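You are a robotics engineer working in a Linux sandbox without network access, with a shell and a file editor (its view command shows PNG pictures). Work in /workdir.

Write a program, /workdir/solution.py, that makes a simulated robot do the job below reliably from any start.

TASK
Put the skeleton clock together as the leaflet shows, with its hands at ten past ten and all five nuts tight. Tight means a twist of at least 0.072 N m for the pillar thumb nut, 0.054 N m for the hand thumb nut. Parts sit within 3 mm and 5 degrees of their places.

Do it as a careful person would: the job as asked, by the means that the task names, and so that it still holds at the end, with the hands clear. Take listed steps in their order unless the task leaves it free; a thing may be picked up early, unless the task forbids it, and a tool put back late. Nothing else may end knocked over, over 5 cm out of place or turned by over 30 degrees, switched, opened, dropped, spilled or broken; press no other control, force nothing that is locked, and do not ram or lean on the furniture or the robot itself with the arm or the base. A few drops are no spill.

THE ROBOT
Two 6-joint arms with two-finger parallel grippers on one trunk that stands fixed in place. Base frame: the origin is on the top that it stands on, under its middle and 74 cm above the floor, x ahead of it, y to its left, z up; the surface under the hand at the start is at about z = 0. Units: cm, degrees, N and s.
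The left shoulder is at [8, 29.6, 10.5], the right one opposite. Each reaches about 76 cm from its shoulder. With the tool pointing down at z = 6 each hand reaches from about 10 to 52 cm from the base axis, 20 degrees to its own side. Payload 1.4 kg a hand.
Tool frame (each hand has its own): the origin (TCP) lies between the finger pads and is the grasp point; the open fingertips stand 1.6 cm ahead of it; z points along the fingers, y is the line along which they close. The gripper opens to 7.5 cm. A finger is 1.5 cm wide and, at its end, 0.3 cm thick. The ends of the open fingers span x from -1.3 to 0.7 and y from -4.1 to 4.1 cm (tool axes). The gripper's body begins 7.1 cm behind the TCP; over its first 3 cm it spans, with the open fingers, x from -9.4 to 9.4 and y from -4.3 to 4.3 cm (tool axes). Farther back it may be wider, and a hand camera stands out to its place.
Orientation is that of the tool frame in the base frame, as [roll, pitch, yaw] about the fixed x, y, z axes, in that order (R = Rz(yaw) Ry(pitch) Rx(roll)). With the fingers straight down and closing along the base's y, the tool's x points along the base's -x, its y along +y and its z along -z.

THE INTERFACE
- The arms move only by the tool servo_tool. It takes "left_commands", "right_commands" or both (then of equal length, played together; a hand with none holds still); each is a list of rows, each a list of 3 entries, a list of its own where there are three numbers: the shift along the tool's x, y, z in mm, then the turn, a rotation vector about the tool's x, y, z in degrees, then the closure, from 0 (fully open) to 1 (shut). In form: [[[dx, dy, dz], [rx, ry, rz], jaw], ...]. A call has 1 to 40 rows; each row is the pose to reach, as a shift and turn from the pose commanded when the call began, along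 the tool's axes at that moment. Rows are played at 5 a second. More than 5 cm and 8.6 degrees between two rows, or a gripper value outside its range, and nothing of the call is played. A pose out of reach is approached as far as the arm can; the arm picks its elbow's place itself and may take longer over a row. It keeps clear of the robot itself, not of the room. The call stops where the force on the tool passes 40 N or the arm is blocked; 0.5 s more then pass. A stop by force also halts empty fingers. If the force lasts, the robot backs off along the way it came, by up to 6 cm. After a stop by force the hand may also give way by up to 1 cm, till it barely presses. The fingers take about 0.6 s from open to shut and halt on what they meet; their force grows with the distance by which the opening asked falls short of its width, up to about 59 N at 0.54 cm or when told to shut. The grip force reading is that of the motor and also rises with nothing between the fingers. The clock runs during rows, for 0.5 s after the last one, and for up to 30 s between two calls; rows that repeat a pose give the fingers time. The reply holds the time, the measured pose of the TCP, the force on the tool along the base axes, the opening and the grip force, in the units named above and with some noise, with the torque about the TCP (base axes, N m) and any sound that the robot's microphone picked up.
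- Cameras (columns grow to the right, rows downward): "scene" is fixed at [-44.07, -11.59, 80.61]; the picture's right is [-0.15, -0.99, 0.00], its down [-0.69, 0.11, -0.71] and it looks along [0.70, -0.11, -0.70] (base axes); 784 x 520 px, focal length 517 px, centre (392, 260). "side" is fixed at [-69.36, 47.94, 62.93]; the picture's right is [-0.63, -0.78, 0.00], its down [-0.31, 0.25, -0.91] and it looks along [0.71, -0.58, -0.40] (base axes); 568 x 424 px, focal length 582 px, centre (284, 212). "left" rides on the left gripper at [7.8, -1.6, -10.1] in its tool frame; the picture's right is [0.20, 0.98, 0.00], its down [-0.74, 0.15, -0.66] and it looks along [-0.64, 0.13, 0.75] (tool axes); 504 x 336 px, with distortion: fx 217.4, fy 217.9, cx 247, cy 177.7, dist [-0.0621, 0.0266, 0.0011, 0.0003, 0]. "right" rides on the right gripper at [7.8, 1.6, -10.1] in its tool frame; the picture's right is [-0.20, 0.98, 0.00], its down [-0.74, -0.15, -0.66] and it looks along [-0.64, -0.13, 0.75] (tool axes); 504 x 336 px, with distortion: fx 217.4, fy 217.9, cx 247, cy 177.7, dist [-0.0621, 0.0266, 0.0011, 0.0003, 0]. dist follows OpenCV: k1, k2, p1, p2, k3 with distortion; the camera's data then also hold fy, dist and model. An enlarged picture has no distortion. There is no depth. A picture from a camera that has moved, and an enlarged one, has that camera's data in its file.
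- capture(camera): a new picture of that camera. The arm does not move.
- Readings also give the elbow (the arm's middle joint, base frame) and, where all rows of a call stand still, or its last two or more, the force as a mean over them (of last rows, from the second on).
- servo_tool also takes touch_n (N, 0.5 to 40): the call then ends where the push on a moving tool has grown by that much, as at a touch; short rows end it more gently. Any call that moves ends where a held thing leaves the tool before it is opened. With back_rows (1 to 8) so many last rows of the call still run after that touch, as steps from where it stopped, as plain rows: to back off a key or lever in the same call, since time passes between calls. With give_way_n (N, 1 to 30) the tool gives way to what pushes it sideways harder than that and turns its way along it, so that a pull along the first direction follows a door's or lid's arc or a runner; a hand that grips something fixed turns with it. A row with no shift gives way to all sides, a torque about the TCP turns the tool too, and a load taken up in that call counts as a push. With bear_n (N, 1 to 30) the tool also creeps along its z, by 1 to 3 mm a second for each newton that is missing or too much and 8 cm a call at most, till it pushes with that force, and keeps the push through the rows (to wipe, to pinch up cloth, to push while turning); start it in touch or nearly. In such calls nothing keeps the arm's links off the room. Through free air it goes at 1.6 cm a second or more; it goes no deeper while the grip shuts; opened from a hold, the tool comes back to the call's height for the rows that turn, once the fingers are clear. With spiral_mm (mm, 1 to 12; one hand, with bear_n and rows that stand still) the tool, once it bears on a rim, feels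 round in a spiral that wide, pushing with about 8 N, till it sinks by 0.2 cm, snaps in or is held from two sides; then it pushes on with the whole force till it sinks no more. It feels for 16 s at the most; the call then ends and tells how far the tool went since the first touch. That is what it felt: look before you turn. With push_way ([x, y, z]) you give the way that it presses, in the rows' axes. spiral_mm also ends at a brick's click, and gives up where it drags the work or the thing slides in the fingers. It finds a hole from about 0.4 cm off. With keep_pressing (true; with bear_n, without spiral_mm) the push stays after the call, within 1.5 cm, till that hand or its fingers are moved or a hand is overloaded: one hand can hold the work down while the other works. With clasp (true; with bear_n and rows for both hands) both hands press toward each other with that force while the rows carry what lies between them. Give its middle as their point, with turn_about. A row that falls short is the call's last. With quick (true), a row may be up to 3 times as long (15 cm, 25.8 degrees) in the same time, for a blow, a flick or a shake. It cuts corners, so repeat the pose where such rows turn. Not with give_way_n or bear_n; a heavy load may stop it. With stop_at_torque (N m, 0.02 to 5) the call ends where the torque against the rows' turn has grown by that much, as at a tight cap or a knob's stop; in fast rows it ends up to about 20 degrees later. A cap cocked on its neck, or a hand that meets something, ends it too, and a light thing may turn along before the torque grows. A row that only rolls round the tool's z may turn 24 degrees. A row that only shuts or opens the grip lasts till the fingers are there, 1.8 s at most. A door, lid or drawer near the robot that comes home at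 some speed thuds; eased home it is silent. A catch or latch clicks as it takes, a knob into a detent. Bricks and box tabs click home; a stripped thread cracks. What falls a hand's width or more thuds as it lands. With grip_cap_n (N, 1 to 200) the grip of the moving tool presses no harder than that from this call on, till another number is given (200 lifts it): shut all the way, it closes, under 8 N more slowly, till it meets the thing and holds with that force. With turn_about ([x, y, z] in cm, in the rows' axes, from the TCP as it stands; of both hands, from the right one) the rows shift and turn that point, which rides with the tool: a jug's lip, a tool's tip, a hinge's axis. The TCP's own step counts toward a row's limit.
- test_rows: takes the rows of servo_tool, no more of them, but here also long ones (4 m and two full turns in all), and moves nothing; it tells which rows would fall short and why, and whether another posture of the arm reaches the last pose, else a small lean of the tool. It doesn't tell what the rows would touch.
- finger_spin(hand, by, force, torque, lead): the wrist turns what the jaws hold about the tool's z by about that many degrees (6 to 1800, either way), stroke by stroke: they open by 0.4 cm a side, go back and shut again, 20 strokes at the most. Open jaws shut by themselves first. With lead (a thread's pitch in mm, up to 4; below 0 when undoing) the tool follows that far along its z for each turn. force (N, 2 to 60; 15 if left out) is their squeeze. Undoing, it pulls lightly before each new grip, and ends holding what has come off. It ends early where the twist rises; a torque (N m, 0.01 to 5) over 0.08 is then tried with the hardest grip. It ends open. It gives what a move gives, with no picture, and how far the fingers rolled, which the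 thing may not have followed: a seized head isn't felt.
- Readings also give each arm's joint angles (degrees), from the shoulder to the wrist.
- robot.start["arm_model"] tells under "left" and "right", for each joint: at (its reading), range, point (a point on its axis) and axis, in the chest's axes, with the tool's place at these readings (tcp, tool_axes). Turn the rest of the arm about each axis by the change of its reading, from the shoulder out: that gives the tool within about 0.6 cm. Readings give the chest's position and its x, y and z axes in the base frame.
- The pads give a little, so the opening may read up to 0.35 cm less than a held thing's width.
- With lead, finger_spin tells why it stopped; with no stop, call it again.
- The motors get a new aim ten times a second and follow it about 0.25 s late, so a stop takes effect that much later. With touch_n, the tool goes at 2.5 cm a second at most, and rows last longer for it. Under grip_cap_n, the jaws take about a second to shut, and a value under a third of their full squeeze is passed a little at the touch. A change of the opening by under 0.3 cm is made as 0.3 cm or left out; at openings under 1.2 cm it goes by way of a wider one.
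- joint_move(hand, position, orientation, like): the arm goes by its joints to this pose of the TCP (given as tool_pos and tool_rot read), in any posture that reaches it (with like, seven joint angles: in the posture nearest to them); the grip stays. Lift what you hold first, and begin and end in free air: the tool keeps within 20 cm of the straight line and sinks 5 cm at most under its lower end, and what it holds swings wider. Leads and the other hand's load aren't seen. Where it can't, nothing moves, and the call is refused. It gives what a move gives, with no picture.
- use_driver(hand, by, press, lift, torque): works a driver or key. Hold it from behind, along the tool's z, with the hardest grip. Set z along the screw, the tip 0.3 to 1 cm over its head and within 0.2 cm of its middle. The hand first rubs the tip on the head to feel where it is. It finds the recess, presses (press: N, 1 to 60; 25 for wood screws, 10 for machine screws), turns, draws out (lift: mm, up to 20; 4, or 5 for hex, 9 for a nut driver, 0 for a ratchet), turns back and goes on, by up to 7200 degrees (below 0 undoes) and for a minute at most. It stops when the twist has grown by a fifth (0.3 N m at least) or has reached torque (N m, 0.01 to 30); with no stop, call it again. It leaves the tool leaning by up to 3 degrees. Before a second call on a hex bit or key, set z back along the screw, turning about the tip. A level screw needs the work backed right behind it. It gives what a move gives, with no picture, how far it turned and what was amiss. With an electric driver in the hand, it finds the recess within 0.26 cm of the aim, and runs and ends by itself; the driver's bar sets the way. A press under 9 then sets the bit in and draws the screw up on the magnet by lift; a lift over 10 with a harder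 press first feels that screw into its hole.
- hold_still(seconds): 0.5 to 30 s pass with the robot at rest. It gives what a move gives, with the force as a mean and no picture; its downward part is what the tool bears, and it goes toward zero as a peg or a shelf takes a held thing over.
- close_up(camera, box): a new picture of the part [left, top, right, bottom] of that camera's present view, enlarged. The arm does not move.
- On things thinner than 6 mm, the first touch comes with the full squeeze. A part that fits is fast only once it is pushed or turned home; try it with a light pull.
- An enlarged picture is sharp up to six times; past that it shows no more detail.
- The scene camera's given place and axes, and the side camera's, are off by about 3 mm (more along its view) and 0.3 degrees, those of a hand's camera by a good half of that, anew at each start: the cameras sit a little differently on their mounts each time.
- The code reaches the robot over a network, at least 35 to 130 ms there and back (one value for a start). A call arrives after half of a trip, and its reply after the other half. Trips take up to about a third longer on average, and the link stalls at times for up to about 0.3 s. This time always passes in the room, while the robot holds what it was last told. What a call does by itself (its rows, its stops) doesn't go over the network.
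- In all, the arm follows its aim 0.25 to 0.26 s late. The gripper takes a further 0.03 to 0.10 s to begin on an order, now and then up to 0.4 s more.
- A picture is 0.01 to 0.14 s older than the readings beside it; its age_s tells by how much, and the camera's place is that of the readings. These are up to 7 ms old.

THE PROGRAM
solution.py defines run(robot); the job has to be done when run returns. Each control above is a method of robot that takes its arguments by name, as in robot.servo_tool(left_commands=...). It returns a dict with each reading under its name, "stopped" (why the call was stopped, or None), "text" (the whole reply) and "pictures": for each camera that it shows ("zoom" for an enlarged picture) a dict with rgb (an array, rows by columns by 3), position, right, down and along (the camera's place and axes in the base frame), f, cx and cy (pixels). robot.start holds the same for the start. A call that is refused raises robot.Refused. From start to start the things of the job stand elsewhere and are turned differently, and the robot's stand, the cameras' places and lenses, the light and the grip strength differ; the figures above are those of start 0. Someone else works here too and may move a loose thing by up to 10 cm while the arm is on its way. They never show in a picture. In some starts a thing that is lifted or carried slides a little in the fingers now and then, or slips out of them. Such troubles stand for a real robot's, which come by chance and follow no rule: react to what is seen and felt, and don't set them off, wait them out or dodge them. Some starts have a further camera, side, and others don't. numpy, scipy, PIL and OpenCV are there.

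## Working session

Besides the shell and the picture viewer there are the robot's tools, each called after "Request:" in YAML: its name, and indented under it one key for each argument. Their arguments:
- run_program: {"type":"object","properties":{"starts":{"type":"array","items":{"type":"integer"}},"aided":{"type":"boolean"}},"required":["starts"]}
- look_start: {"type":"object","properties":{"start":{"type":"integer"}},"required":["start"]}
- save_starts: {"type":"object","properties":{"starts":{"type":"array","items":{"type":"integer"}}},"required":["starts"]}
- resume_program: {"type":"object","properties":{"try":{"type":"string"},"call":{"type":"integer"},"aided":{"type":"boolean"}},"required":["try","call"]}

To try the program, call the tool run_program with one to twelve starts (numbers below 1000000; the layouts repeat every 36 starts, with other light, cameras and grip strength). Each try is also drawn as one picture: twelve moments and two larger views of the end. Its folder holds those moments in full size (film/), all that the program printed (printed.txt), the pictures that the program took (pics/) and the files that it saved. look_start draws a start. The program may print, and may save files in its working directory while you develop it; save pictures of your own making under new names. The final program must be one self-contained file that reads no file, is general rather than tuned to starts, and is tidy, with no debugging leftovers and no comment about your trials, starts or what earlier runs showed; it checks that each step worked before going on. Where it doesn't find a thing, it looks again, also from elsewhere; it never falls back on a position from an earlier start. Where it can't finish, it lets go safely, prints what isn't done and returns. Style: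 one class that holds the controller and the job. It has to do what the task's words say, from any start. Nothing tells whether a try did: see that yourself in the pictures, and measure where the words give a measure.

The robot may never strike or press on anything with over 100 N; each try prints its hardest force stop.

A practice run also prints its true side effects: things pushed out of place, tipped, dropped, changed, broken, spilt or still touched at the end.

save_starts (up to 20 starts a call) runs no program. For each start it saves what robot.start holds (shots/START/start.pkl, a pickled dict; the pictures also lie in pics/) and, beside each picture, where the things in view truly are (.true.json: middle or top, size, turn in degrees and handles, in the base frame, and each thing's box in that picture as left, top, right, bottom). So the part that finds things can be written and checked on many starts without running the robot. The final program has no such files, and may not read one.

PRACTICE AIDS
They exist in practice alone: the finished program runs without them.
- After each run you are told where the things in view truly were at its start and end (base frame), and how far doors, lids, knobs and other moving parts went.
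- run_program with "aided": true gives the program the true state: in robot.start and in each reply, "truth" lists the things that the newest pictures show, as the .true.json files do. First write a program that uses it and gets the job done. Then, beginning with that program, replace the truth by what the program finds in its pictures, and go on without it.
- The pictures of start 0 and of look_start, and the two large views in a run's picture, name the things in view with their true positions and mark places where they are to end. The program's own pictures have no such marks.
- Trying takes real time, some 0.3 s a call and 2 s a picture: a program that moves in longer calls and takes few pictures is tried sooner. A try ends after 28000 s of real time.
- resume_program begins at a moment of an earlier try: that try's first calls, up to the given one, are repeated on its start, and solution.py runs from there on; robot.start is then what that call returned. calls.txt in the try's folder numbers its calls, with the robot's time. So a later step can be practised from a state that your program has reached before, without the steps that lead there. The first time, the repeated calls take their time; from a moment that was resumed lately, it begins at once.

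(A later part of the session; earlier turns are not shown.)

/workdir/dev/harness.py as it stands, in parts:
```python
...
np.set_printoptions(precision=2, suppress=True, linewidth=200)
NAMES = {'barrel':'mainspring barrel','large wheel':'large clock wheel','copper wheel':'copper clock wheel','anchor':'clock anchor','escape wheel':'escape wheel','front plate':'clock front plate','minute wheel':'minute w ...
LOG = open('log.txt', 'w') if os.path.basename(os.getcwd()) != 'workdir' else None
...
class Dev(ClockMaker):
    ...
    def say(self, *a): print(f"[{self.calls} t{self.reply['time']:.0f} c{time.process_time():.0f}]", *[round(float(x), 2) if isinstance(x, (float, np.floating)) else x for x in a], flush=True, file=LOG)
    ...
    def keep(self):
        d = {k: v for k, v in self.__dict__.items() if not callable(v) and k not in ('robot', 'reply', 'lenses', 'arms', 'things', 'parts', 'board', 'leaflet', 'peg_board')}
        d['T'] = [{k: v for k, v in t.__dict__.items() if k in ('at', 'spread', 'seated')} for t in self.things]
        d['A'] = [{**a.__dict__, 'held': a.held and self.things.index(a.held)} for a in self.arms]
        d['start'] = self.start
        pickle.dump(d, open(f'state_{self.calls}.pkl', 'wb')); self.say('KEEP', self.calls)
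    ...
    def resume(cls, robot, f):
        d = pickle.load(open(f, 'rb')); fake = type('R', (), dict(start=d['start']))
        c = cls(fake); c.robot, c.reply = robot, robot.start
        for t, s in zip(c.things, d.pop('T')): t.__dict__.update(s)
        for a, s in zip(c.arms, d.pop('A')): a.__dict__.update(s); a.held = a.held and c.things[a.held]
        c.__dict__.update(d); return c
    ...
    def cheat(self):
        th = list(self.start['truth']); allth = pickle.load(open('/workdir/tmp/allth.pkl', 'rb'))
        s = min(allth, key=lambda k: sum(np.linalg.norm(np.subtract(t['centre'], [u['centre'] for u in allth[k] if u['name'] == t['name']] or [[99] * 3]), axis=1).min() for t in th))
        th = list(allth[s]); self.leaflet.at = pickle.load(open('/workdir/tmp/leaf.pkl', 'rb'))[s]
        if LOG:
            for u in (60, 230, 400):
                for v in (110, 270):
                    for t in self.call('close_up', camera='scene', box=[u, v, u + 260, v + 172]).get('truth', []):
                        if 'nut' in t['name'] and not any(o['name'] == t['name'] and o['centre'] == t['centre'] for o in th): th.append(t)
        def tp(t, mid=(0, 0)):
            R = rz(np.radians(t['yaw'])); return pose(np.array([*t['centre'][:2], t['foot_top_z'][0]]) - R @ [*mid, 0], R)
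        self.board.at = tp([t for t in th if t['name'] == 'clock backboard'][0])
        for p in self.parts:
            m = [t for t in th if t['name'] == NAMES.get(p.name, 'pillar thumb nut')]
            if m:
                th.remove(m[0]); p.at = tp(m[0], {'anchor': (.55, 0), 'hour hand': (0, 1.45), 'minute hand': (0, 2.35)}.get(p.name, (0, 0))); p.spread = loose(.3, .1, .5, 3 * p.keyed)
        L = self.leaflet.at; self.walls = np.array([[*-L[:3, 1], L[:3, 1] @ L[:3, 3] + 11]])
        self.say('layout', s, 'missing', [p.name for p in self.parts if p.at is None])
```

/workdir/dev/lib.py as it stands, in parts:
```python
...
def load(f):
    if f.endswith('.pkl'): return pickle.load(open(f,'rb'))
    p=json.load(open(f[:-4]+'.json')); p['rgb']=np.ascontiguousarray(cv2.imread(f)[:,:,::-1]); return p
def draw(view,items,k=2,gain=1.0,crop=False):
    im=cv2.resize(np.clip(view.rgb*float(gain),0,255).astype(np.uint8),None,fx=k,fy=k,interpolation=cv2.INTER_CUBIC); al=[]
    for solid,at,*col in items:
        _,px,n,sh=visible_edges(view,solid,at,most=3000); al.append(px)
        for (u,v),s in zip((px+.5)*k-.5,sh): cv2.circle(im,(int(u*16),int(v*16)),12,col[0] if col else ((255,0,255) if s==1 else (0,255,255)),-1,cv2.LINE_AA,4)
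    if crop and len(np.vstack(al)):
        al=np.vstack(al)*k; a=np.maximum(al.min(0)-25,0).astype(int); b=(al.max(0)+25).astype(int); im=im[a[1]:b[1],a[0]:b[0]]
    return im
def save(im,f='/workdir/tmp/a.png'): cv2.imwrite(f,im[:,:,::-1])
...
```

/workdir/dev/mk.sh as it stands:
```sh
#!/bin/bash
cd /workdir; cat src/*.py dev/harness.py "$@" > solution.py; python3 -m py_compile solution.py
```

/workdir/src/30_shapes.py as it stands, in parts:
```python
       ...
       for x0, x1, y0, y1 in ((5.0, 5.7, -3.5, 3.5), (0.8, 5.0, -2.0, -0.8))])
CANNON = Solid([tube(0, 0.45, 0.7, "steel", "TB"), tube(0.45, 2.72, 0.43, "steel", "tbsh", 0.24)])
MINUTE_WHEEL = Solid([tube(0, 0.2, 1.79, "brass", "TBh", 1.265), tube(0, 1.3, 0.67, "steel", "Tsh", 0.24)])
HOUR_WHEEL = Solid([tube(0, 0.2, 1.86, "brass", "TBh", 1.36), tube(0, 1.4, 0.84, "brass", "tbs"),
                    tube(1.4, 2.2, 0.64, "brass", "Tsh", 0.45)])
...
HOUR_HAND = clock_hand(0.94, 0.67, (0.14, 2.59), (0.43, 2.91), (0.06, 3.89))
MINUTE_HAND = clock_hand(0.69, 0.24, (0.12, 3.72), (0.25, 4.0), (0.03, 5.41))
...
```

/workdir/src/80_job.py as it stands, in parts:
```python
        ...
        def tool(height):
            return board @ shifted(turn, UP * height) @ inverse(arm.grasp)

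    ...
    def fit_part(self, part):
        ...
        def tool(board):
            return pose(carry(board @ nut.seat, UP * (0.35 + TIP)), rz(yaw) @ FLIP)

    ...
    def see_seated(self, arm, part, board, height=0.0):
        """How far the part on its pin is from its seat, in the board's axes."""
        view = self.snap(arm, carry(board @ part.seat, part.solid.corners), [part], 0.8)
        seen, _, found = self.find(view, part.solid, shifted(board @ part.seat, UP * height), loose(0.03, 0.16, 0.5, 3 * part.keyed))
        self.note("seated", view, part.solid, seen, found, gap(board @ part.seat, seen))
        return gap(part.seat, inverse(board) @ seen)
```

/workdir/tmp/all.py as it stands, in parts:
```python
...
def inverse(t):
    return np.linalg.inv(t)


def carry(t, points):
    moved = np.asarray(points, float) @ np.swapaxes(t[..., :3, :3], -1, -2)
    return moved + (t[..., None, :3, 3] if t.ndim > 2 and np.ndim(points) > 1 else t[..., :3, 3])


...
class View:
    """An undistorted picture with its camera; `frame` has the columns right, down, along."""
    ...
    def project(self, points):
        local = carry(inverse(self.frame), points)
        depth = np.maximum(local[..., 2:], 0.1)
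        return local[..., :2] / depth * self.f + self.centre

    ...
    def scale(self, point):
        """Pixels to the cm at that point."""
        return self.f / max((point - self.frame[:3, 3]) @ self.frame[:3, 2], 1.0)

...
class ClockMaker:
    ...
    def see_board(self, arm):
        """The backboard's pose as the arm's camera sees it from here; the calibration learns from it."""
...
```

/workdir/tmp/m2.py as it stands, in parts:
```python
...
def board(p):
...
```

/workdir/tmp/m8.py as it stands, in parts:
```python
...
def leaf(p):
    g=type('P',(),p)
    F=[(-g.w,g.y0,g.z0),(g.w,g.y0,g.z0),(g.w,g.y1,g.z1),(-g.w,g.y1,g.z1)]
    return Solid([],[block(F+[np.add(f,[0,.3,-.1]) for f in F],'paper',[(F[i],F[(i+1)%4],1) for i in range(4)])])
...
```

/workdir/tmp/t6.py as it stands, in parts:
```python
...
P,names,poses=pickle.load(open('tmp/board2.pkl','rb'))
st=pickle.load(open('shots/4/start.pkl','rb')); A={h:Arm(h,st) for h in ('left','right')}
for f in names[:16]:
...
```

```bash
cd /workdir; grep -v "see board" runs/025_start4/log.txt | grep -v "see held 0.[5-9].*-\?0.0[0-9 ] .*-\?0.0[0-9 ] .*-\?0.0[0-9 ] " | cut -c1-170
```

```text
[246 t359 c0] KEEP 246
[246 t359 c1] plan cannon pinion left True [23.34  0.74  8.28] 16.0 [  0.86  24.71   4.88 -45.6    0.04   0.14] [-59.37   9.15   6.16 -31.28   0.97   3.64]
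[248 t364 c1]   see cannon pinion 0.79 [ 1.33 -0.43 -0.11  0.79  0.1  -0.21]
[250 t368 c1]   see cannon pinion 0.82 [ 0.07 -0.08 -0.16  0.12  0.18 -0.13]
[250 t368 c1] pick miss [-0.15 -0.02 -1.38]
[252 t371 c1]   see cannon pinion 0.77 [ 0.05 -0.01 -0.05  0.02  0.03 -0.03]
[252 t371 c1] pick miss [0.07 0.08 0.06]
[253 t373 c1] width 0.78 41.1
[255 t376 c1]   see held 0.66 [ 0.11 -0.04  0.17 -0.1   0.05 -0.03]
[258 t380 c1] off [ 0.27 -0.29  7.48 -0.43 -0.51  0.38] [1.2, 0.9, -1.6]
[261 t384 c1] off [-0.09 -0.28  4.61  0.07  0.27 -0.38] [1.3, -2.4, 1.1]
[264 t387 c2] off [ 0.06  0.05  4.6  -0.19  0.05  0.25] [0.9, -3.0, 2.7]
[267 t390 c2] off [ 0.02  0.04  4.46  0.27 -0.98  0.36] [0.0, -1.4, 3.6]
[271 t395 c2]   see held 0.66 [ 0.    0.   -0.    0.02 -0.06  0.02]
[271 t395 c2] off [ 0.13  0.1   4.47  0.25 -1.42  0.4 ] [-2.5, 1.5, 1.3]
[275 t401 c2]   see held 0.65 [-0.    0.01  0.    0.12  0.03  0.01]
[275 t401 c2] off [ 0.25  0.21  4.48  0.27 -1.2  -0.08] [-2.5, 3.8, 1.8]
[279 t406 c2]   see held 0.64 [-0.   -0.   -0.   -0.02 -0.01 -0.  ]
[279 t406 c2] off [ 0.26  0.2   4.48  0.53 -1.74 -0.02] [-1.1, 2.0, 0.9]
[282 t410 c2]   see held 0.66 [ 0.   -0.01 -0.   -0.   -0.01  0.  ]
[282 t410 c2] off [0.02 0.17 4.6  0.1  0.15 0.08] [1.3, -2.6, 1.4]
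[285 t414 c2] off [-0.05 -0.06  4.74 -0.02  0.2  -0.04] [2.0, -3.1, 2.0]
[288 t416 c3]   see held 0.65 [-0.    0.    0.    0.08  0.03  0.  ]
[288 t416 c3] off [-0.09 -0.09  4.   -0.32 -0.09  0.12] [2.1, -2.0, 0.9]
[291 t419 c3] off [-0.14 -0.1   0.06 -0.15 -0.59  0.08] [1.5, -1.5, 2.3]
[294 t421 c3] pressed [-0.09 -0.1   0.04] [-1.3, 1.4, 7.0]
[299 t426 c3]   see seated 0.68 [-0.08  0.01  0.02  0.14 -0.1  -0.  ]
[299 t426 c3] KEEP 299
[299 t426 c3] plan hour wheel left True [23.3   0.77  8.77] 16.0 [  8.48  39.75 -16.19 -39.43   2.07   7.24] [-58.7   10.46   5.71 -28.22 -10.72 -40.89]
[301 t431 c4]   see hour wheel 0.63 [ 1.57 -0.44 -0.28  1.16 -0.09 -0.34]
[303 t434 c4]   see hour wheel 0.63 [-0.06 -0.09 -0.1   0.12  0.32 -0.09]
[303 t434 c4] pick miss [-0.19  0.14 -1.42]
[305 t438 c4]   see hour wheel 0.66 [ 0.03  0.01 -0.01 -0.02  0.11 -0.01]
[305 t438 c4] pick miss [-0.03 -0.07 -0.12]
[307 t441 c4]   see hour wheel 0.67 [ 0.02 -0.02 -0.01  0.    0.04 -0.03]
[307 t441 c4] pick miss [ 0.12 -0.09  0.14]
[309 t445 c4]   see hour wheel 0.66 [ 0.   -0.02  0.    0.    0.04 -0.03]
[309 t445 c4] pick miss [ 0.    0.01 -0.08]
[310 t447 c4] width 1.59 32.4
[312 t449 c4]   see held 0.59 [-0.   -0.04  0.11 -0.2  -0.48 -0.1 ]
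[315 t456 c4] off [-0.31 -0.01  6.71 -0.56  0.19  0.22] [1.3, -0.4, -0.1]
[318 t459 c4]   see held 0.48 [-0.   -0.   -0.01  0.04  0.06 -0.02]
[318 t459 c4] off [-0.13 -0.2   4.07 -0.05  0.6  -0.14] [1.2, -3.2, 0.3]
[321 t463 c5]   see held 0.5 [ 0.    0.    0.   -0.04 -0.01  0.01]
[321 t463 c5] off [ 0.04  0.05  4.2  -0.04  0.03 -0.32] [1.9, -2.5, 1.5]
[324 t465 c5]   see held 0.51 [ 0.   -0.   -0.    0.03 -0.02  0.  ]
[324 t465 c5] off [ 0.    0.07  3.28  0.16  0.11 -0.07] [1.0, -2.7, 1.1]
[327 t467 c5]   see held 0.54 [ 0.   -0.   -0.   -0.01 -0.02  0.01]
[327 t467 c5] off [-0.07  0.03  2.49  0.15 -0.2   0.1 ] [1.0, -2.6, 0.6]
[330 t469 c5] off [-0.03  0.06  1.73  0.3  -0.49  0.01] [0.8, -1.9, 1.5]
[333 t471 c5]   see held 0.52 [-0.   -0.   -0.    0.12 -0.07  0.01]
[333 t471 c5] off [-0.09  0.05 -0.02 -0.14  0.32 -0.16] [0.3, 0.2, 4.1]
[336 t473 c5] pressed [-0.07  0.04 -0.04] [1.2, 0.1, 8.7]
[341 t479 c6]   see seated 0.58 [ 0.05  0.01 -0.06 -0.57 -0.01  0.  ]
[341 t479 c6] KEEP 341
[341 t479 c8] plan dial right False [39. -9.  0.] 8.0 [-35.7  -11.4   45.62 -41.37   3.59  26.48] [ 25.31  28.18  -0.14 -35.91  -1.43 -10.21]
[344 t491 c8]   see dial 0.87 [ 0.06 -0.74 -0.27 -0.84  0.94 -0.41]
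[346 t494 c8]   see dial 0.85 [-0.05  0.05 -0.02  0.18  0.04 -0.32]
[346 t494 c8] pick miss [-0.1  -0.02 -0.96]
[348 t498 c8]   see dial 0.85 [ 0.01  0.05  0.01  0.01 -0.02 -0.03]
[348 t498 c8] pick miss [0.08 0.08 0.05]
[349 t500 c8] width 2.46 31.3
[351 t502 c9]   see held 0.87 [ 0.17 -0.09  0.1  -0.26 -0.21 -1.93]
[353 t508 c9]   see held 0.87 [ 0.    0.    0.    0.   -0.03 -0.07]
[355 t514 c9] set down [-0.14 -0.15 -0.22]
[358 t518 c9]   see dial 0.88 [ 0.13 -0.06 -0.16 -0.32  0.1   0.62]
[358 t518 c10] plan dial right True [23.3   0.82  7.35] 16.0 [ 25.76  26.32   3.52 -44.74   4.99  19.17] [ 53.97   8.62   9.05 -32.65  -5.37 -19.21]
[360 t521 c10]   see dial 0.88 [ 0.08  0.   -0.03  0.3  -0.13  0.16]
[362 t524 c10]   see dial 0.84 [-0.08 -0.   -0.07 -0.04  0.05 -0.18]
[362 t524 c10] pick miss [-0.12 -0.17 -1.3 ]
[364 t528 c10]   see dial 0.83 [-0.05  0.07 -0.04  0.27  0.34 -0.27]
[364 t528 c10] pick miss [-0.05  0.07 -0.2 ]
[366 t532 c10]   see dial 0.83 [ 0.    0.   -0.   -0.    0.01 -0.09]
[366 t532 c10] pick miss [-0.12  0.05  0.02]
[367 t533 c10] width 2.44 31.5
[369 t536 c10]   see held 0.85 [ 0.15  0.11  0.05  0.35  0.3  -1.6 ]
[372 t540 c10] off [ 0.18  0.22  3.47 -0.2  -0.63 -0.44] [-0.6, -1.0, -0.6]
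[375 t543 c10]   see held 0.83 [-0.   -0.   -0.   -0.02 -0.01 -0.12]
[375 t543 c10] off [ 0.23  0.09  0.98 -0.24 -0.28 -0.62] [0.8, 0.2, 0.3]
[378 t547 c11]   see held 0.83 [ 0.    0.   -0.    0.04 -0.01 -0.13]
[378 t547 c11] off [-0.04  0.02  1.18 -0.12 -0.21 -0.22] [0.2, -0.3, 1.3]
[381 t549 c11] off [-0.03  0.01  0.21 -0.18 -0.12 -0.05] [-0.1, 0.5, -0.5]
[384 t551 c11] off [-0.05 -0.01 -0.09  0.02  0.33  0.06] [1.2, -1.1, 3.3]
[387 t553 c11] pressed [-0.06 -0.01 -0.09] [1.0, 1.5, 7.6]
[392 t558 c11]   see seated 0.83 [-0.03 -0.03 -0.05  0.21 -0.14  0.64]
[392 t558 c11] KEEP 392
[392 t558 c12] plan hour hand right True [23.21  0.79 10.17] 16.0 [  6.16  43.7  -22.64 -28.27  14.32  62.93] [ 61.44  13.81  -0.81 -23.89 -11.66 -46.27]
[394 t562 c12]   see hour hand 0.77 [ 0.71 -1.42 -0.43 -0.3  -0.38 -0.87]
[396 t566 c12]   see hour hand 0.77 [-0.1   0.16 -0.08  0.12  0.17  0.22]
[396 t566 c12] pick miss [-0.32 -0.   -1.52]
[398 t570 c12]   see hour hand 0.75 [-0.02  0.05 -0.01  0.18  0.    0.19]
[398 t570 c12] pick miss [-0.15  0.05 -0.1 ]
[400 t573 c12]   see hour hand 0.72 [-0.02  0.01  0.   -0.02 -0.02 -0.13]
[400 t573 c12] pick miss [ 0.16 -0.03 -0.03]
[402 t577 c12]   see hour hand 0.71 [ 0.02 -0.   -0.03 -0.08 -0.08 -0.13]
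[402 t577 c13] pick miss [0.07 0.01 0.16]
[403 t579 c13] width 1.74 30.9
[405 t581 c13]   see held 0.66 [-0.01  0.03  0.11  0.1   0.47  1.11]
[408 t586 c13] off [ 0.1  -0.13  5.18 -0.89 -0.06  0.28] [1.6, 1.9, 1.7]
[411 t590 c13] off [ 0.02 -0.01  2.64 -0.59  0.04 -0.61] [0.8, 3.2, 1.8]
[414 t592 c13] off [-0.06 -0.03  1.72 -0.45 -0.34 -0.67] [1.8, 2.7, 1.7]
[417 t594 c13] off [ 0.05 -0.01  0.97 -0.11 -0.09  0.46] [1.3, 2.7, 0.8]
[420 t596 c13]   see held 0.6 [ 0.01 -0.01  0.   -0.27 -0.15  0.09]
[420 t596 c14] off [ 0.01 -0.   -0.12 -0.17 -0.87  0.32] [0.2, 0.0, 2.6]
[423 t598 c14]   see held 0.6 [ 0.   -0.   -0.    0.11  0.04  0.05]
[423 t598 c14] off [ 0.05  0.01 -0.13 -0.19  0.07  0.1 ] [0.9, 3.2, 2.9]
[426 t600 c14] pressed [ 0.07  0.01 -0.12] [0.1, 1.2, 3.9]
[431 t605 c14]   see seated 0.76 [ 0.    0.03 -0.04 -0.48 -0.22 -0.72]
[431 t605 c14] KEEP 431
[431 t605 c14] plan minute hand right True [23.27  0.77 10.97] 16.0 [-16.03  10.    27.97 -53.83  -2.19  -7.66] [ 60.38  12.34  -0.53 -26.92   5.1   17.94]
[433 t610 c15]   see minute hand 0.78 [-0.05 -1.02 -0.11 -0.85  0.66 -0.78]
[435 t614 c15]   see minute hand 0.67 [ 0.12  0.15 -0.26 -0.24  0.33  0.54]
[435 t614 c15] pick miss [ 0.36  0.03 -0.83]
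[437 t618 c15]   see minute hand 0.61 [ 0.   -0.01 -0.   -0.04 -0.07  0.08]
[437 t618 c15] pick miss [-0.01  0.01 -0.  ]
[438 t620 c15] width 1.28 32.4
[440 t622 c15]   see held 0.55 [ 0.03  0.01  0.16  0.32 -0.2  -1.14]
[443 t628 c15] off [-0.07  0.02  4.78  0.43  0.53  1.06] [-1.8, -3.5, -1.9]
[446 t632 c15]   see held 0.69 [ 0.    0.03 -0.02  0.44  0.31  0.5 ]
[446 t632 c15] off [-0.07  0.08  1.91 -0.48  0.43  0.52] [1.9, 3.3, 1.5]
[449 t635 c15] off [-0.07  0.01  1.91 -0.15 -0.08  0.2 ] [2.0, 2.9, 1.0]
[452 t637 c16]   see held 0.71 [-0.    0.01 -0.    0.18  0.22  0.27]
[452 t637 c16] off [-0.03 -0.04  1.24 -0.08  0.44  0.46] [0.9, 2.4, 0.9]
[455 t639 c16]   see held 0.65 [-0.    0.01  0.    0.57 -0.22  0.28]
[455 t639 c16] off [-0.04 -0.04  0.08  0.3   0.77  0.47] [1.3, 2.6, 1.1]
[458 t641 c16] pressed [-0.05 -0.04 -0.06] [1.7, 1.5, 2.9]
[463 t646 c16]   see seated 0.61 [-0.02 -0.   -0.02  0.2   0.26 -4.74]
```

View /workdir/runs/025_start4/film.png

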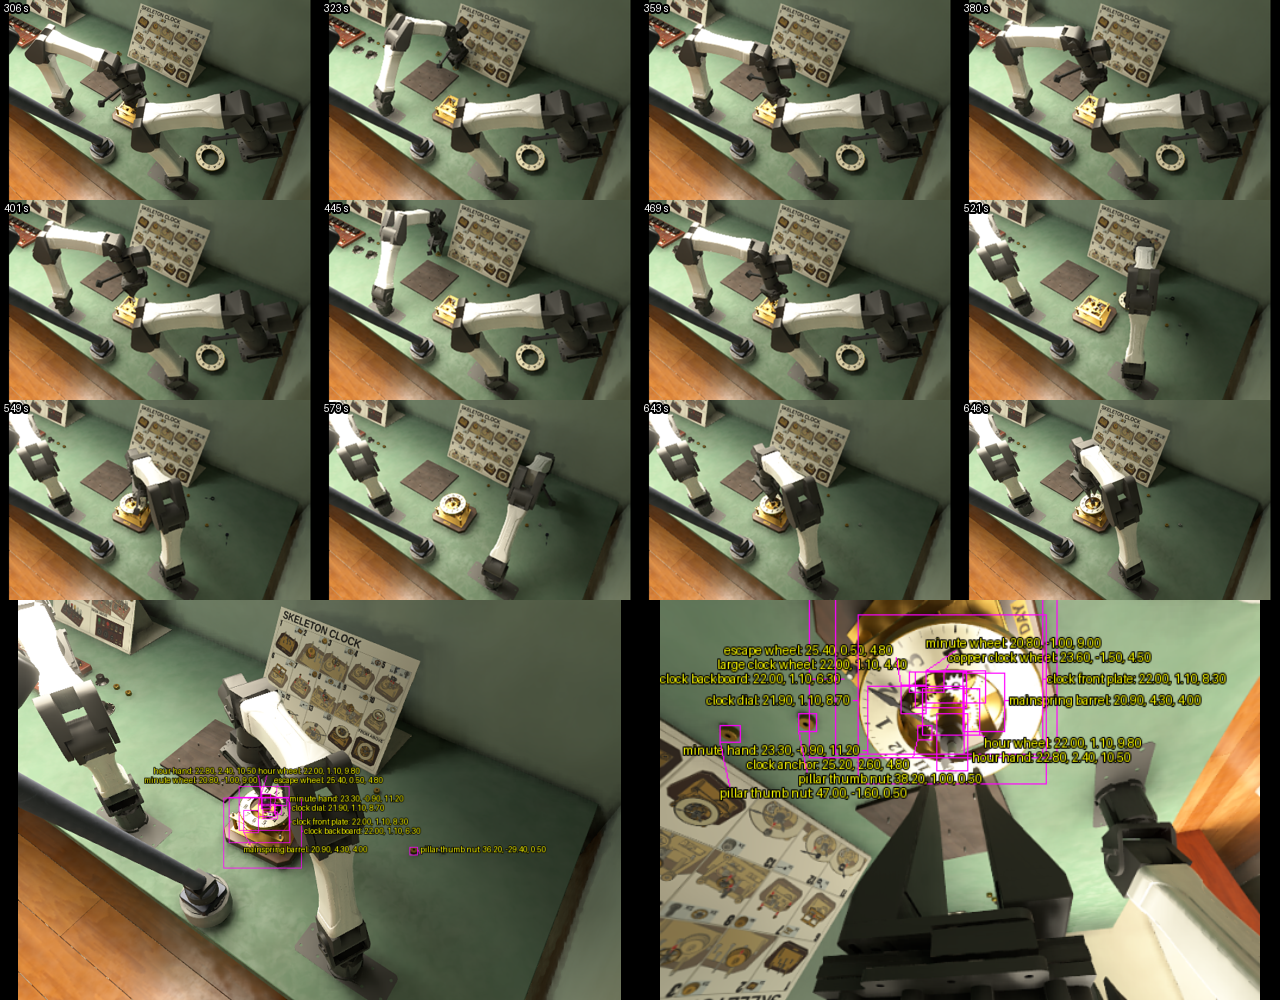

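```bash
cd /workdir; cat > tmp/v1.py <<'E'
exec(open('/workdir/dev/lib.py').read())
def obs(f):
    d=pickle.load(open(f,'rb')); F=d['frame']
    v=View(dict(rgb=cv2.imdecode(d['png'],1),f=d['f'],cx=d['centre'][0]+.5,cy=d['centre'][1]+.5,position=F[:3,3],right=F[:3,0],down=F[:3,1],along=F[:3,2]),F)
    return v,d
if __name__=='__main__':
    ims=[]
    for n,S in ((285,CANNON),(299,CANNON),(321,HOUR_WHEEL),(341,HOUR_WHEEL),(411,HOUR_HAND),(446,MINUTE_HAND)):
        v,d=obs(f'runs/025_start4/o/{n:04d}.pkl'); im=draw(v,[(S,d['at'])],k=2,gain=1.5,crop=True); print(im.shape,v.scale(d['at'][:3,3]))
        k=520/max(im.shape[:2]); im=cv2.resize(im,None,fx=k,fy=k); c=np.zeros((520,520,3),np.uint8); c[:im.shape[0],:im.shape[1]]=im; ims.append(c)
    save(np.vstack([np.hstack(ims[:3]),np.hstack(ims[3:])]))
E
python3 tmp/v1.py
```

```text
(517, 275, 3) 78.28859350640884
(462, 258, 3) 72.18125059201157
(545, 564, 3) 68.33131336388493
(498, 493, 3) 58.988044119079554
(389, 759, 3) 91.33195311593352
(471, 856, 3) 64.11819898000547
```

View /workdir/tmp/a.png

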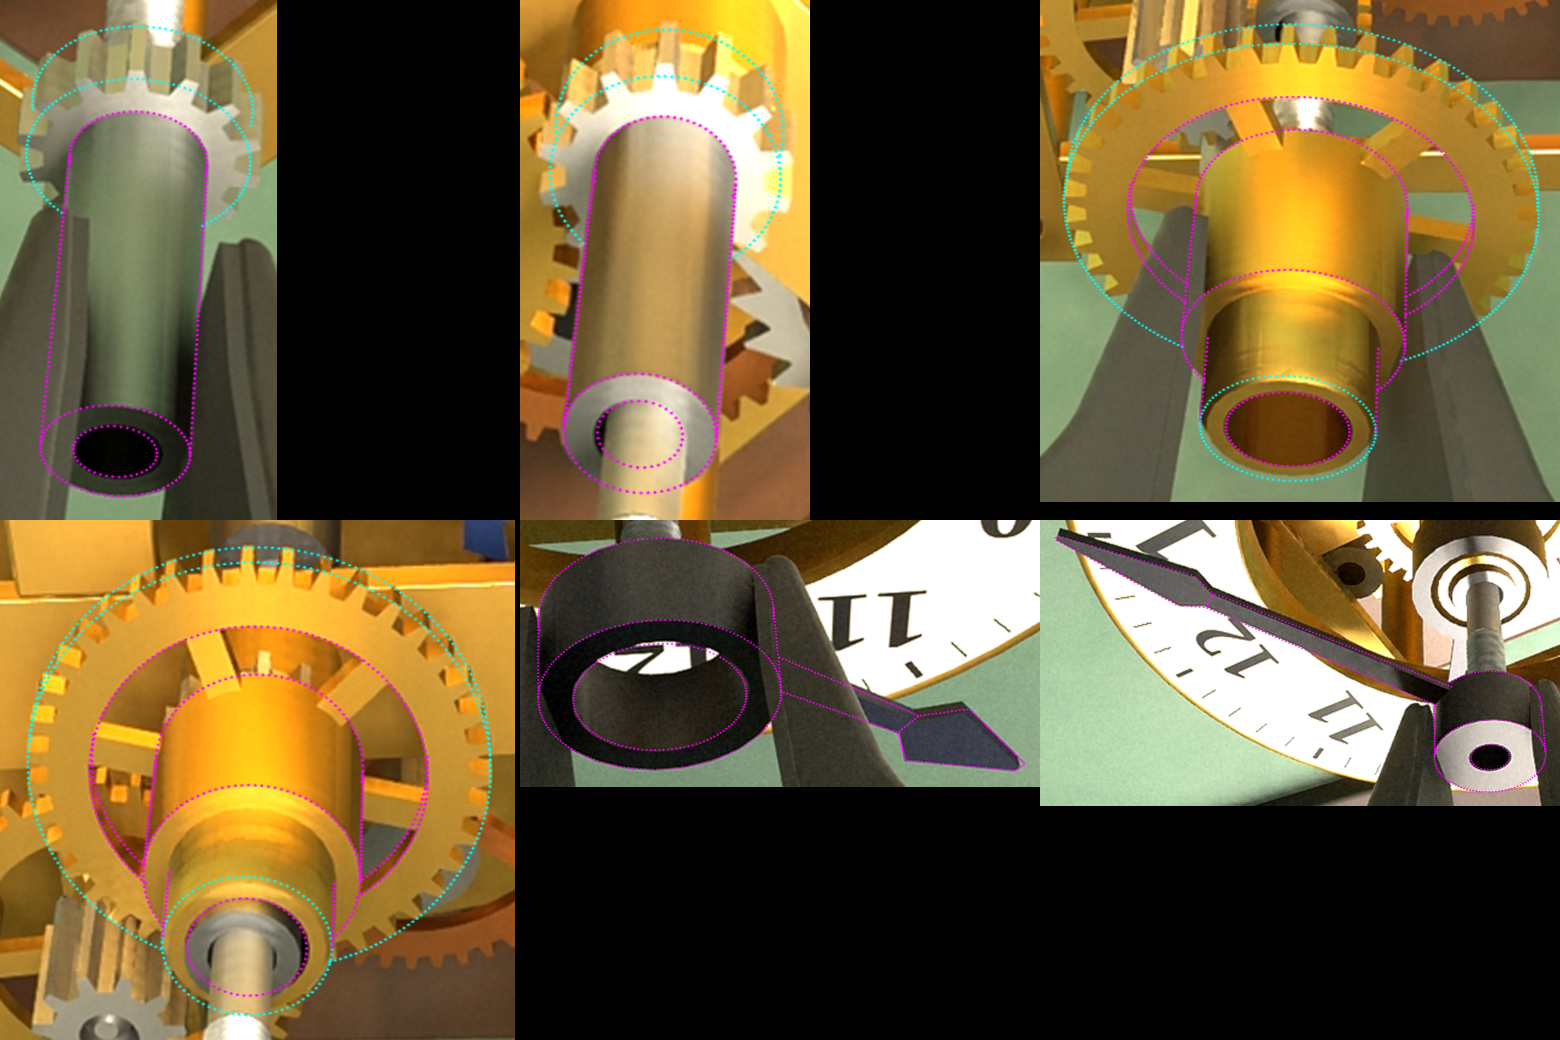

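```bash
cd /workdir; head -3 runs/019_start4/log.txt; cat > dev/p2.py <<'E'
@guard
def run(robot):
    c=Dev.resume(robot,'/workdir/runs/025_start4/state_431.pkl')
    c.fit_part(c.parts[15]); c.keep()
    c.say([(p.name,p.at is not None and p.at[:3,3]) for p in c.parts])
    c.fit_part(c.parts[16]); c.keep()
    arm=min(c.arms,key=lambda a:np.linalg.norm(a.tool[:3,3]-c.board.at[:3,3]))
    b=c.see_board(arm)
    for p in c.parts[14:17]: c.say(c.see_seated(arm,p,b))
E
cat > dev/p3.py <<'E'
@guard
def run(robot):
    c=Dev.resume(robot,'/workdir/runs/019_start4/state_207.pkl')
    for p in c.parts[6:8]:
        c.keep(); c.fit_part(p)
E
sed -i 's/Solid(\[tube(0, 0.45, 0.7, "steel", "TB"), tube(0.45, 2.72, 0.43, "steel", "tbsh", 0.24)\])/Solid([tube(0, 0.4, 0.73, "steel", "TB"), tube(0.4, 2.7, 0.43, "steel", "tbsh", 0.25)])/' src/30_shapes.py; grep -n "^CANNON" src/30_shapes.py; dev/mk.sh dev/p3.py
```

```text
[6 t0 c1] layout 4 missing ['pillar nut 4', 'hand nut']
[14 t14 c1]   see board 0.74 [-0.65  0.88 -0.73  1.46  4.23 -0.23]
[17 t20 c1]   see board 0.75 [ 0.68  0.59  0.95 -0.19 -0.18 -0.15]
66:CANNON = Solid([tube(0, 0.4, 0.73, "steel", "TB"), tube(0.4, 2.7, 0.43, "steel", "tbsh", 0.25)])
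```

Request:
resume_program:
  try: "019_start4"
  call: 207
  aided: true

```text
start 4: the program ran to its end; ended at 697 s after 173 calls; force stops 0; side effects: none; picture: runs/026_start4/film.png
truly, at the start (base frame, cm): clock backboard middle [22.0, 1.1, 6.3], turned -85.0 degrees; mainspring barrel middle [17.6, 23.5, 1.4], turned 2.0 degrees; large clock wheel middle [17.7, 34.1, 1.8], turned 136.0 degrees; copper clock wheel middle [22.8, 15.9, 2.9], turned -172.0 degrees; escape wheel middle [37.6, 7.9, 2.2], turned 157.0 degrees; clock anchor middle [31.4, 44.6, 2.2], turned -6.0 degrees; clock front plate middle [23.8, -19.0, 1.2], turned -105.0 degrees; cannon pinion middle [45.9, 30.6, 1.4], turned -44.0 degrees; minute wheel middle [48.1, 21.0, 0.7], turned -175.0 degrees; hour wheel middle [51.8, 36.9, 1.1], turned -134.0 degrees; clock dial middle [22.1, -37.6, 1.3], turned -99.0 degrees; hour hand middle [51.5, -23.2, 0.4], turned 25.0 degrees; minute hand middle [34.7, -39.8, 0.4], turned 111.0 degrees; pillar thumb nut middle [38.2, 1.0, 0.5], turned 172.0 degrees; pillar thumb nut middle [47.0, -1.6, 0.5], turned -151.0 degrees; pillar thumb nut middle [36.2, -29.4, 0.5], turned -34.0 degrees
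truly, at the end (base frame, cm): clock backboard middle [22.0, 1.1, 6.3], turned -85.0 degrees; mainspring barrel middle [20.9, 4.3, 4.0], turned -86.0 degrees; large clock wheel middle [22.0, 1.1, 4.4], turned 17.0 degrees; copper clock wheel middle [23.6, -1.5, 4.5], turned 149.0 degrees; escape wheel middle [25.4, 0.5, 4.8], turned 155.0 degrees; clock anchor middle [25.2, 2.6, 4.8], turned -84.0 degrees; clock front plate middle [22.0, 1.0, 8.3], turned -85.0 degrees; cannon pinion middle [45.9, 30.6, 1.4], turned -44.0 degrees; minute wheel middle [48.1, 21.0, 0.7], turned -175.0 degrees; hour wheel middle [51.8, 36.9, 1.1], turned -134.0 degrees; clock dial middle [22.1, -37.6, 1.3], turned -99.0 degrees; hour hand middle [51.5, -23.2, 0.4], turned 25.0 degrees; minute hand middle [34.7, -39.8, 0.4], turned 111.0 degrees; pillar thumb nut middle [17.3, 6.9, 7.8], turned 63.0 degrees; pillar thumb nut middle [10.6, -5.1, 0.5], turned 172.0 degrees; pillar thumb nut middle [36.2, -29.4, 0.5], turned -34.0 degrees
done
```

```bash
cd /workdir; grep -v "see board" runs/026_start4/log.txt | grep -v "see held" | cut -c1-150
```

```text
[207 t308 c0] KEEP 207
[207 t308 c1] plan pillar nut 1 left True [18.58  6.56  7.37] 0.0 [-36.95  44.48 -22.54 -21.94  -0.    58.95] [-62.98   8.79  12.89 -21.69  -0.07  -7.
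[209 t312 c1]   see pillar nut 1 0.74 [ 0.96 -0.71  0.14  0.14 -0.7   0.04]
[211 t316 c1]   see pillar nut 1 0.6 [ 0.   -0.12  0.06  0.13  0.12 -0.05]
[211 t316 c1] pick miss [-0.26  0.03 -0.13]
[213 t320 c1]   see pillar nut 1 0.58 [ 0.02  0.   -0.03  0.29 -0.04  0.04]
[213 t320 c1] pick miss [-0.05  0.02  0.43]
[215 t324 c2]   see pillar nut 1 0.61 [ 0.   -0.01 -0.01  0.21  0.1   0.04]
[215 t324 c2] pick miss [-0.07  0.01  0.06]
[216 t326 c2] width 1.39 32.0
[221 t334 c2] off [0.18 0.14 3.74 1.05 0.16 0.52] [-0.4, 2.8, -1.7]
[224 t338 c2] off [-0.16 -0.27  1.16  0.15  1.1  -0.5 ] [0.5, -1.9, 2.0]
[227 t342 c2] off [ 0.15  0.12  1.13 -0.08 -0.45 -0.24] [-0.5, 0.7, 2.0]
[230 t346 c2] off [-0.04 -0.07  1.13  0.42  0.63  0.19] [-0.7, 0.1, 1.1]
[233 t348 c3] off [-0.11 -0.03  0.72  0.23  0.02 -0.23] [0.5, -3.7, 3.2]
[233 t348 c3] span [-130.  110.]
[239 t363 c3]   see seated 0.56 [-0.02 -0.    0.43  0.05  0.28  0.  ]
[241 t374 c3] stroke 0.43 0.01
[245 t382 c3]   see seated 0.57 [ 0.02 -0.03  0.41 -0.1  -0.09  0.  ]
[247 t392 c3] stroke 0.41 -0.02
[251 t401 c4]   see seated 0.57 [-0.02  0.01  0.34  0.05  0.1   0.  ]
[253 t412 c4] stroke 0.34 0.03
[257 t420 c4]   see seated 0.58 [ 0.   -0.02  0.32 -0.03  0.16  0.  ]
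[259 t431 c4] stroke 0.32 0.01
[263 t439 c4]   see seated 0.56 [-0.01 -0.    0.25  0.09  0.15 -0.  ]
[265 t450 c4] stroke 0.25 -0.01
[269 t458 c4]   see seated 0.6 [ 0.01 -0.02  0.25  0.02  0.29  0.  ]
[271 t469 c5] stroke 0.25 -0.02
[275 t477 c5]   see seated 0.59 [-0.02  0.    0.18  0.28  0.34  0.  ]
[277 t488 c5] stroke 0.18 0.03
[281 t496 c5]   see seated 0.59 [ 0.01 -0.03  0.17 -0.09  0.22  0.  ]
[283 t507 c5] stroke 0.17 0.03
[287 t516 c5]   see seated 0.57 [-0.02 -0.    0.09  0.1   0.34  0.  ]
[289 t526 c6] stroke 0.09 0.02
[293 t535 c6]   see seated 0.63 [ 0.   -0.04 -0.02  0.05 -0.13  0.  ]
[295 t545 c6] stroke -0.02 0.03
[299 t554 c6]   see seated 0.6 [ 0.04 -0.   -0.04 -0.21 -0.52  0.  ]
[302 t559 c6] twist 0.03 0.95 0.13
[303 t561 c6] twist 0.04 1.03 0.15
[304 t562 c6] twist 0.06 1.14 0.16
[305 t564 c6] twist 0.12 1.68 0.2
[306 t565 c6] twist 0.13 1.74 0.25
[308 t568 c6] KEEP 308
[308 t568 c8] plan pillar nut 2 left False [12. -6.  0.] 24.0 [-38.04  45.19 -23.43 -45.59   2.86   6.44] [-81.05  12.22  26.65 -62.75   2.46   5.53]
[310 t574 c8]   see pillar nut 2 0.71 [ 1.18 -0.51  0.02 -0.47 -0.63  0.09]
[312 t578 c8]   see pillar nut 2 0.68 [ 0.17 -0.06 -0.25  0.05 -0.52 -0.04]
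[312 t578 c8] pick miss [ 0.28  0.05 -1.46]
[314 t581 c8]   see pillar nut 2 0.61 [ 0.02 -0.03 -0.02  0.09 -0.25 -0.05]
[314 t581 c8] pick miss [ 0.16 -0.03 -0.03]
[316 t585 c9]   see pillar nut 2 0.68 [-0.01  0.01 -0.03  0.05 -0.15 -0.02]
[316 t585 c9] pick miss [-0.15 -0.07 -0.08]
[318 t589 c9]   see pillar nut 2 0.65 [-0.    0.02  0.04  0.12 -0.12 -0.01]
[318 t589 c9] pick miss [-0.01  0.14 -0.06]
[319 t591 c9] width 1.39 31.9
[325 t605 c9] set down [-0.12  0.09  0.11]
[328 t609 c9]   see pillar nut 2 0.65 [ 0.    0.35  0.26 -0.88 -0.89  0.08]
[328 t609 c11] plan pillar nut 2 left False [12. -6.  0.] 16.0 [-81.17  17.02  18.26 -51.75   2.57   5.84] [-80.62  18.74  16.78 -51.44   1.55   5.41]
[330 t612 c11]   see pillar nut 2 0.7 [-0.12  0.04  0.02 -0.53 -0.13 -0.1 ]
[332 t616 c11]   see pillar nut 2 0.64 [ 0.08 -0.05 -0.12 -0.62 -0.34  0.03]
[332 t616 c11] pick miss [ 0.07 -0.1  -1.12]
[334 t620 c11]   see pillar nut 2 0.65 [-0.01 -0.02 -0.02 -0.64 -0.19 -0.01]
[334 t620 c11] pick miss [-0.03  0.03 -0.14]
[336 t623 c11]   see pillar nut 2 0.63 [ 0.02  0.    0.   -0.49 -0.14  0.03]
[336 t623 c11] pick miss [-0.03  0.11  0.12]
[338 t627 c12]   see pillar nut 2 0.61 [-0.01  0.01  0.02 -0.24 -0.06 -0.  ]
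[338 t627 c12] pick miss [ 0.04 -0.21  0.09]
[339 t629 c12] width 1.39 31.5
[345 t639 c12] set down [ 0.07 -0.01  0.09]
[348 t643 c12]   see pillar nut 2 0.67 [-0.08  0.23  0.16 -1.1   0.18  0.02]
[348 t643 c14] plan pillar nut 2 left False [12. -6.  0.] 16.0 [-80.39  17.44  17.99 -52.09   1.21   5.52] [-80.62  18.74  16.78 -51.44   1.55   5.41]
[350 t646 c14]   see pillar nut 2 0.68 [ 0.01  0.14  0.03 -0.57 -0.2   0.06]
[352 t650 c14]   see pillar nut 2 0.66 [ 0.02 -0.12 -0.07 -0.62 -0.22 -0.03]
[352 t650 c14] pick miss [-0.06 -0.14 -1.08]
[354 t653 c14]   see pillar nut 2 0.64 [-0.05 -0.02 -0.02 -0.34  0.1  -0.02]
[354 t653 c14] pick miss [-0.14  0.03 -0.02]
[355 t655 c14] width 1.39 31.4
[361 t666 c14] set down [ 0.02 -0.06  0.11]
[364 t670 c14]   see pillar nut 2 0.67 [ 0.02  0.25  0.2  -1.03 -0.11  0.09]
[364 t670 c17] plan pillar nut 2 left False [12. -6.  0.] 16.0 [-80.47  17.17  18.26 -52.45   1.5    5.5 ] [-80.62  18.74  16.78 -51.44   1.55   5.41]
[366 t673 c17]   see pillar nut 2 0.69 [-0.15  0.04  0.04 -0.55 -0.19 -0.12]
[368 t677 c17]   see pillar nut 2 0.66 [ 0.06 -0.08 -0.14 -0.58 -0.05  0.04]
[368 t677 c17] pick miss [ 0.1  -0.07 -1.19]
[370 t680 c17]   see pillar nut 2 0.63 [-0.01 -0.03 -0.01 -0.32  0.07  0.01]
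[370 t680 c17] pick miss [-0.03 -0.    0.03]
[371 t682 c17] width 1.39 31.8
[377 t693 c17] set down [-0.11  0.03  0.07]
[380 t697 c17]   see pillar nut 2 0.68 [-0.02  0.33  0.21 -0.62 -0.03  0.07]
```

```bash
cd /workdir; cat > tmp/v2.py <<'E'
exec(open('/workdir/dev/lib.py').read())
st=pickle.load(open('shots/4/start.pkl','rb')); v=View(st['pictures']['scene'])
k=9; xs=np.arange(65,-10,-1/k); ys=np.arange(70,-75,-1/k); X,Y=np.meshgrid(xs,ys,indexing='ij')
im=cv2.remap(v.rgb,v.project(np.stack([X,Y,X*0+.5],-1)).astype(np.float32),None,cv2.INTER_CUBIC)
for x in range(0,70,10):
    for y in range(-70,70,10): cv2.putText(im,f'.{x},{y}',(int((70-y)*k),int((65-x)*k)),0,.3,(255,255,0))
save(im)
a=pickle.load(open('tmp/allth.pkl','rb')); L=pickle.load(open('tmp/leaf.pkl','rb'))
P=np.array([carry(inverse(L[s]),t['centre']) for s in a if s not in(3,9,14,25) for t in a[s] if t['name']!='leaflet'])
print(np.percentile(P[:,0],[0,1,5,50,95,99,100]),np.percentile(P[:,1],[0,1,5,50,95,99,100]))
P=np.array([np.subtract(t['centre'],[u for u in a[s] if 'backb' in u['name']][0]['centre']) for s in a for t in a[s] if t['name']!='leaflet']); print(np.percentile(np.hypot(P[:,0],P[:,1]),[50,90,99,100]))
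for n in ('pillar thumb nut','hand thumb nut'):
  P=np.array([carry(inverse(L[s]),t['centre']) for s in a if s not in(3,9,14,25) for t in a[s] if t['name']==n]); print(n,len(P),P.min(0),P.max(0))
E
python3 tmp/v2.py
```

```text
[-55.995 -47.976 -40.963  -1.26   42.161  49.285  56.203] [-59.611 -55.162 -50.828 -25.959 -11.619  -6.486  -3.799]
[26.419 44.051 53.545 58.106]
pillar thumb nut 95 [ -8.783 -45.748  -0.045] [ 40.182 -13.144   0.886]
hand thumb nut 1 [37.987 -8.954  0.512] [37.987 -8.954  0.512]
```

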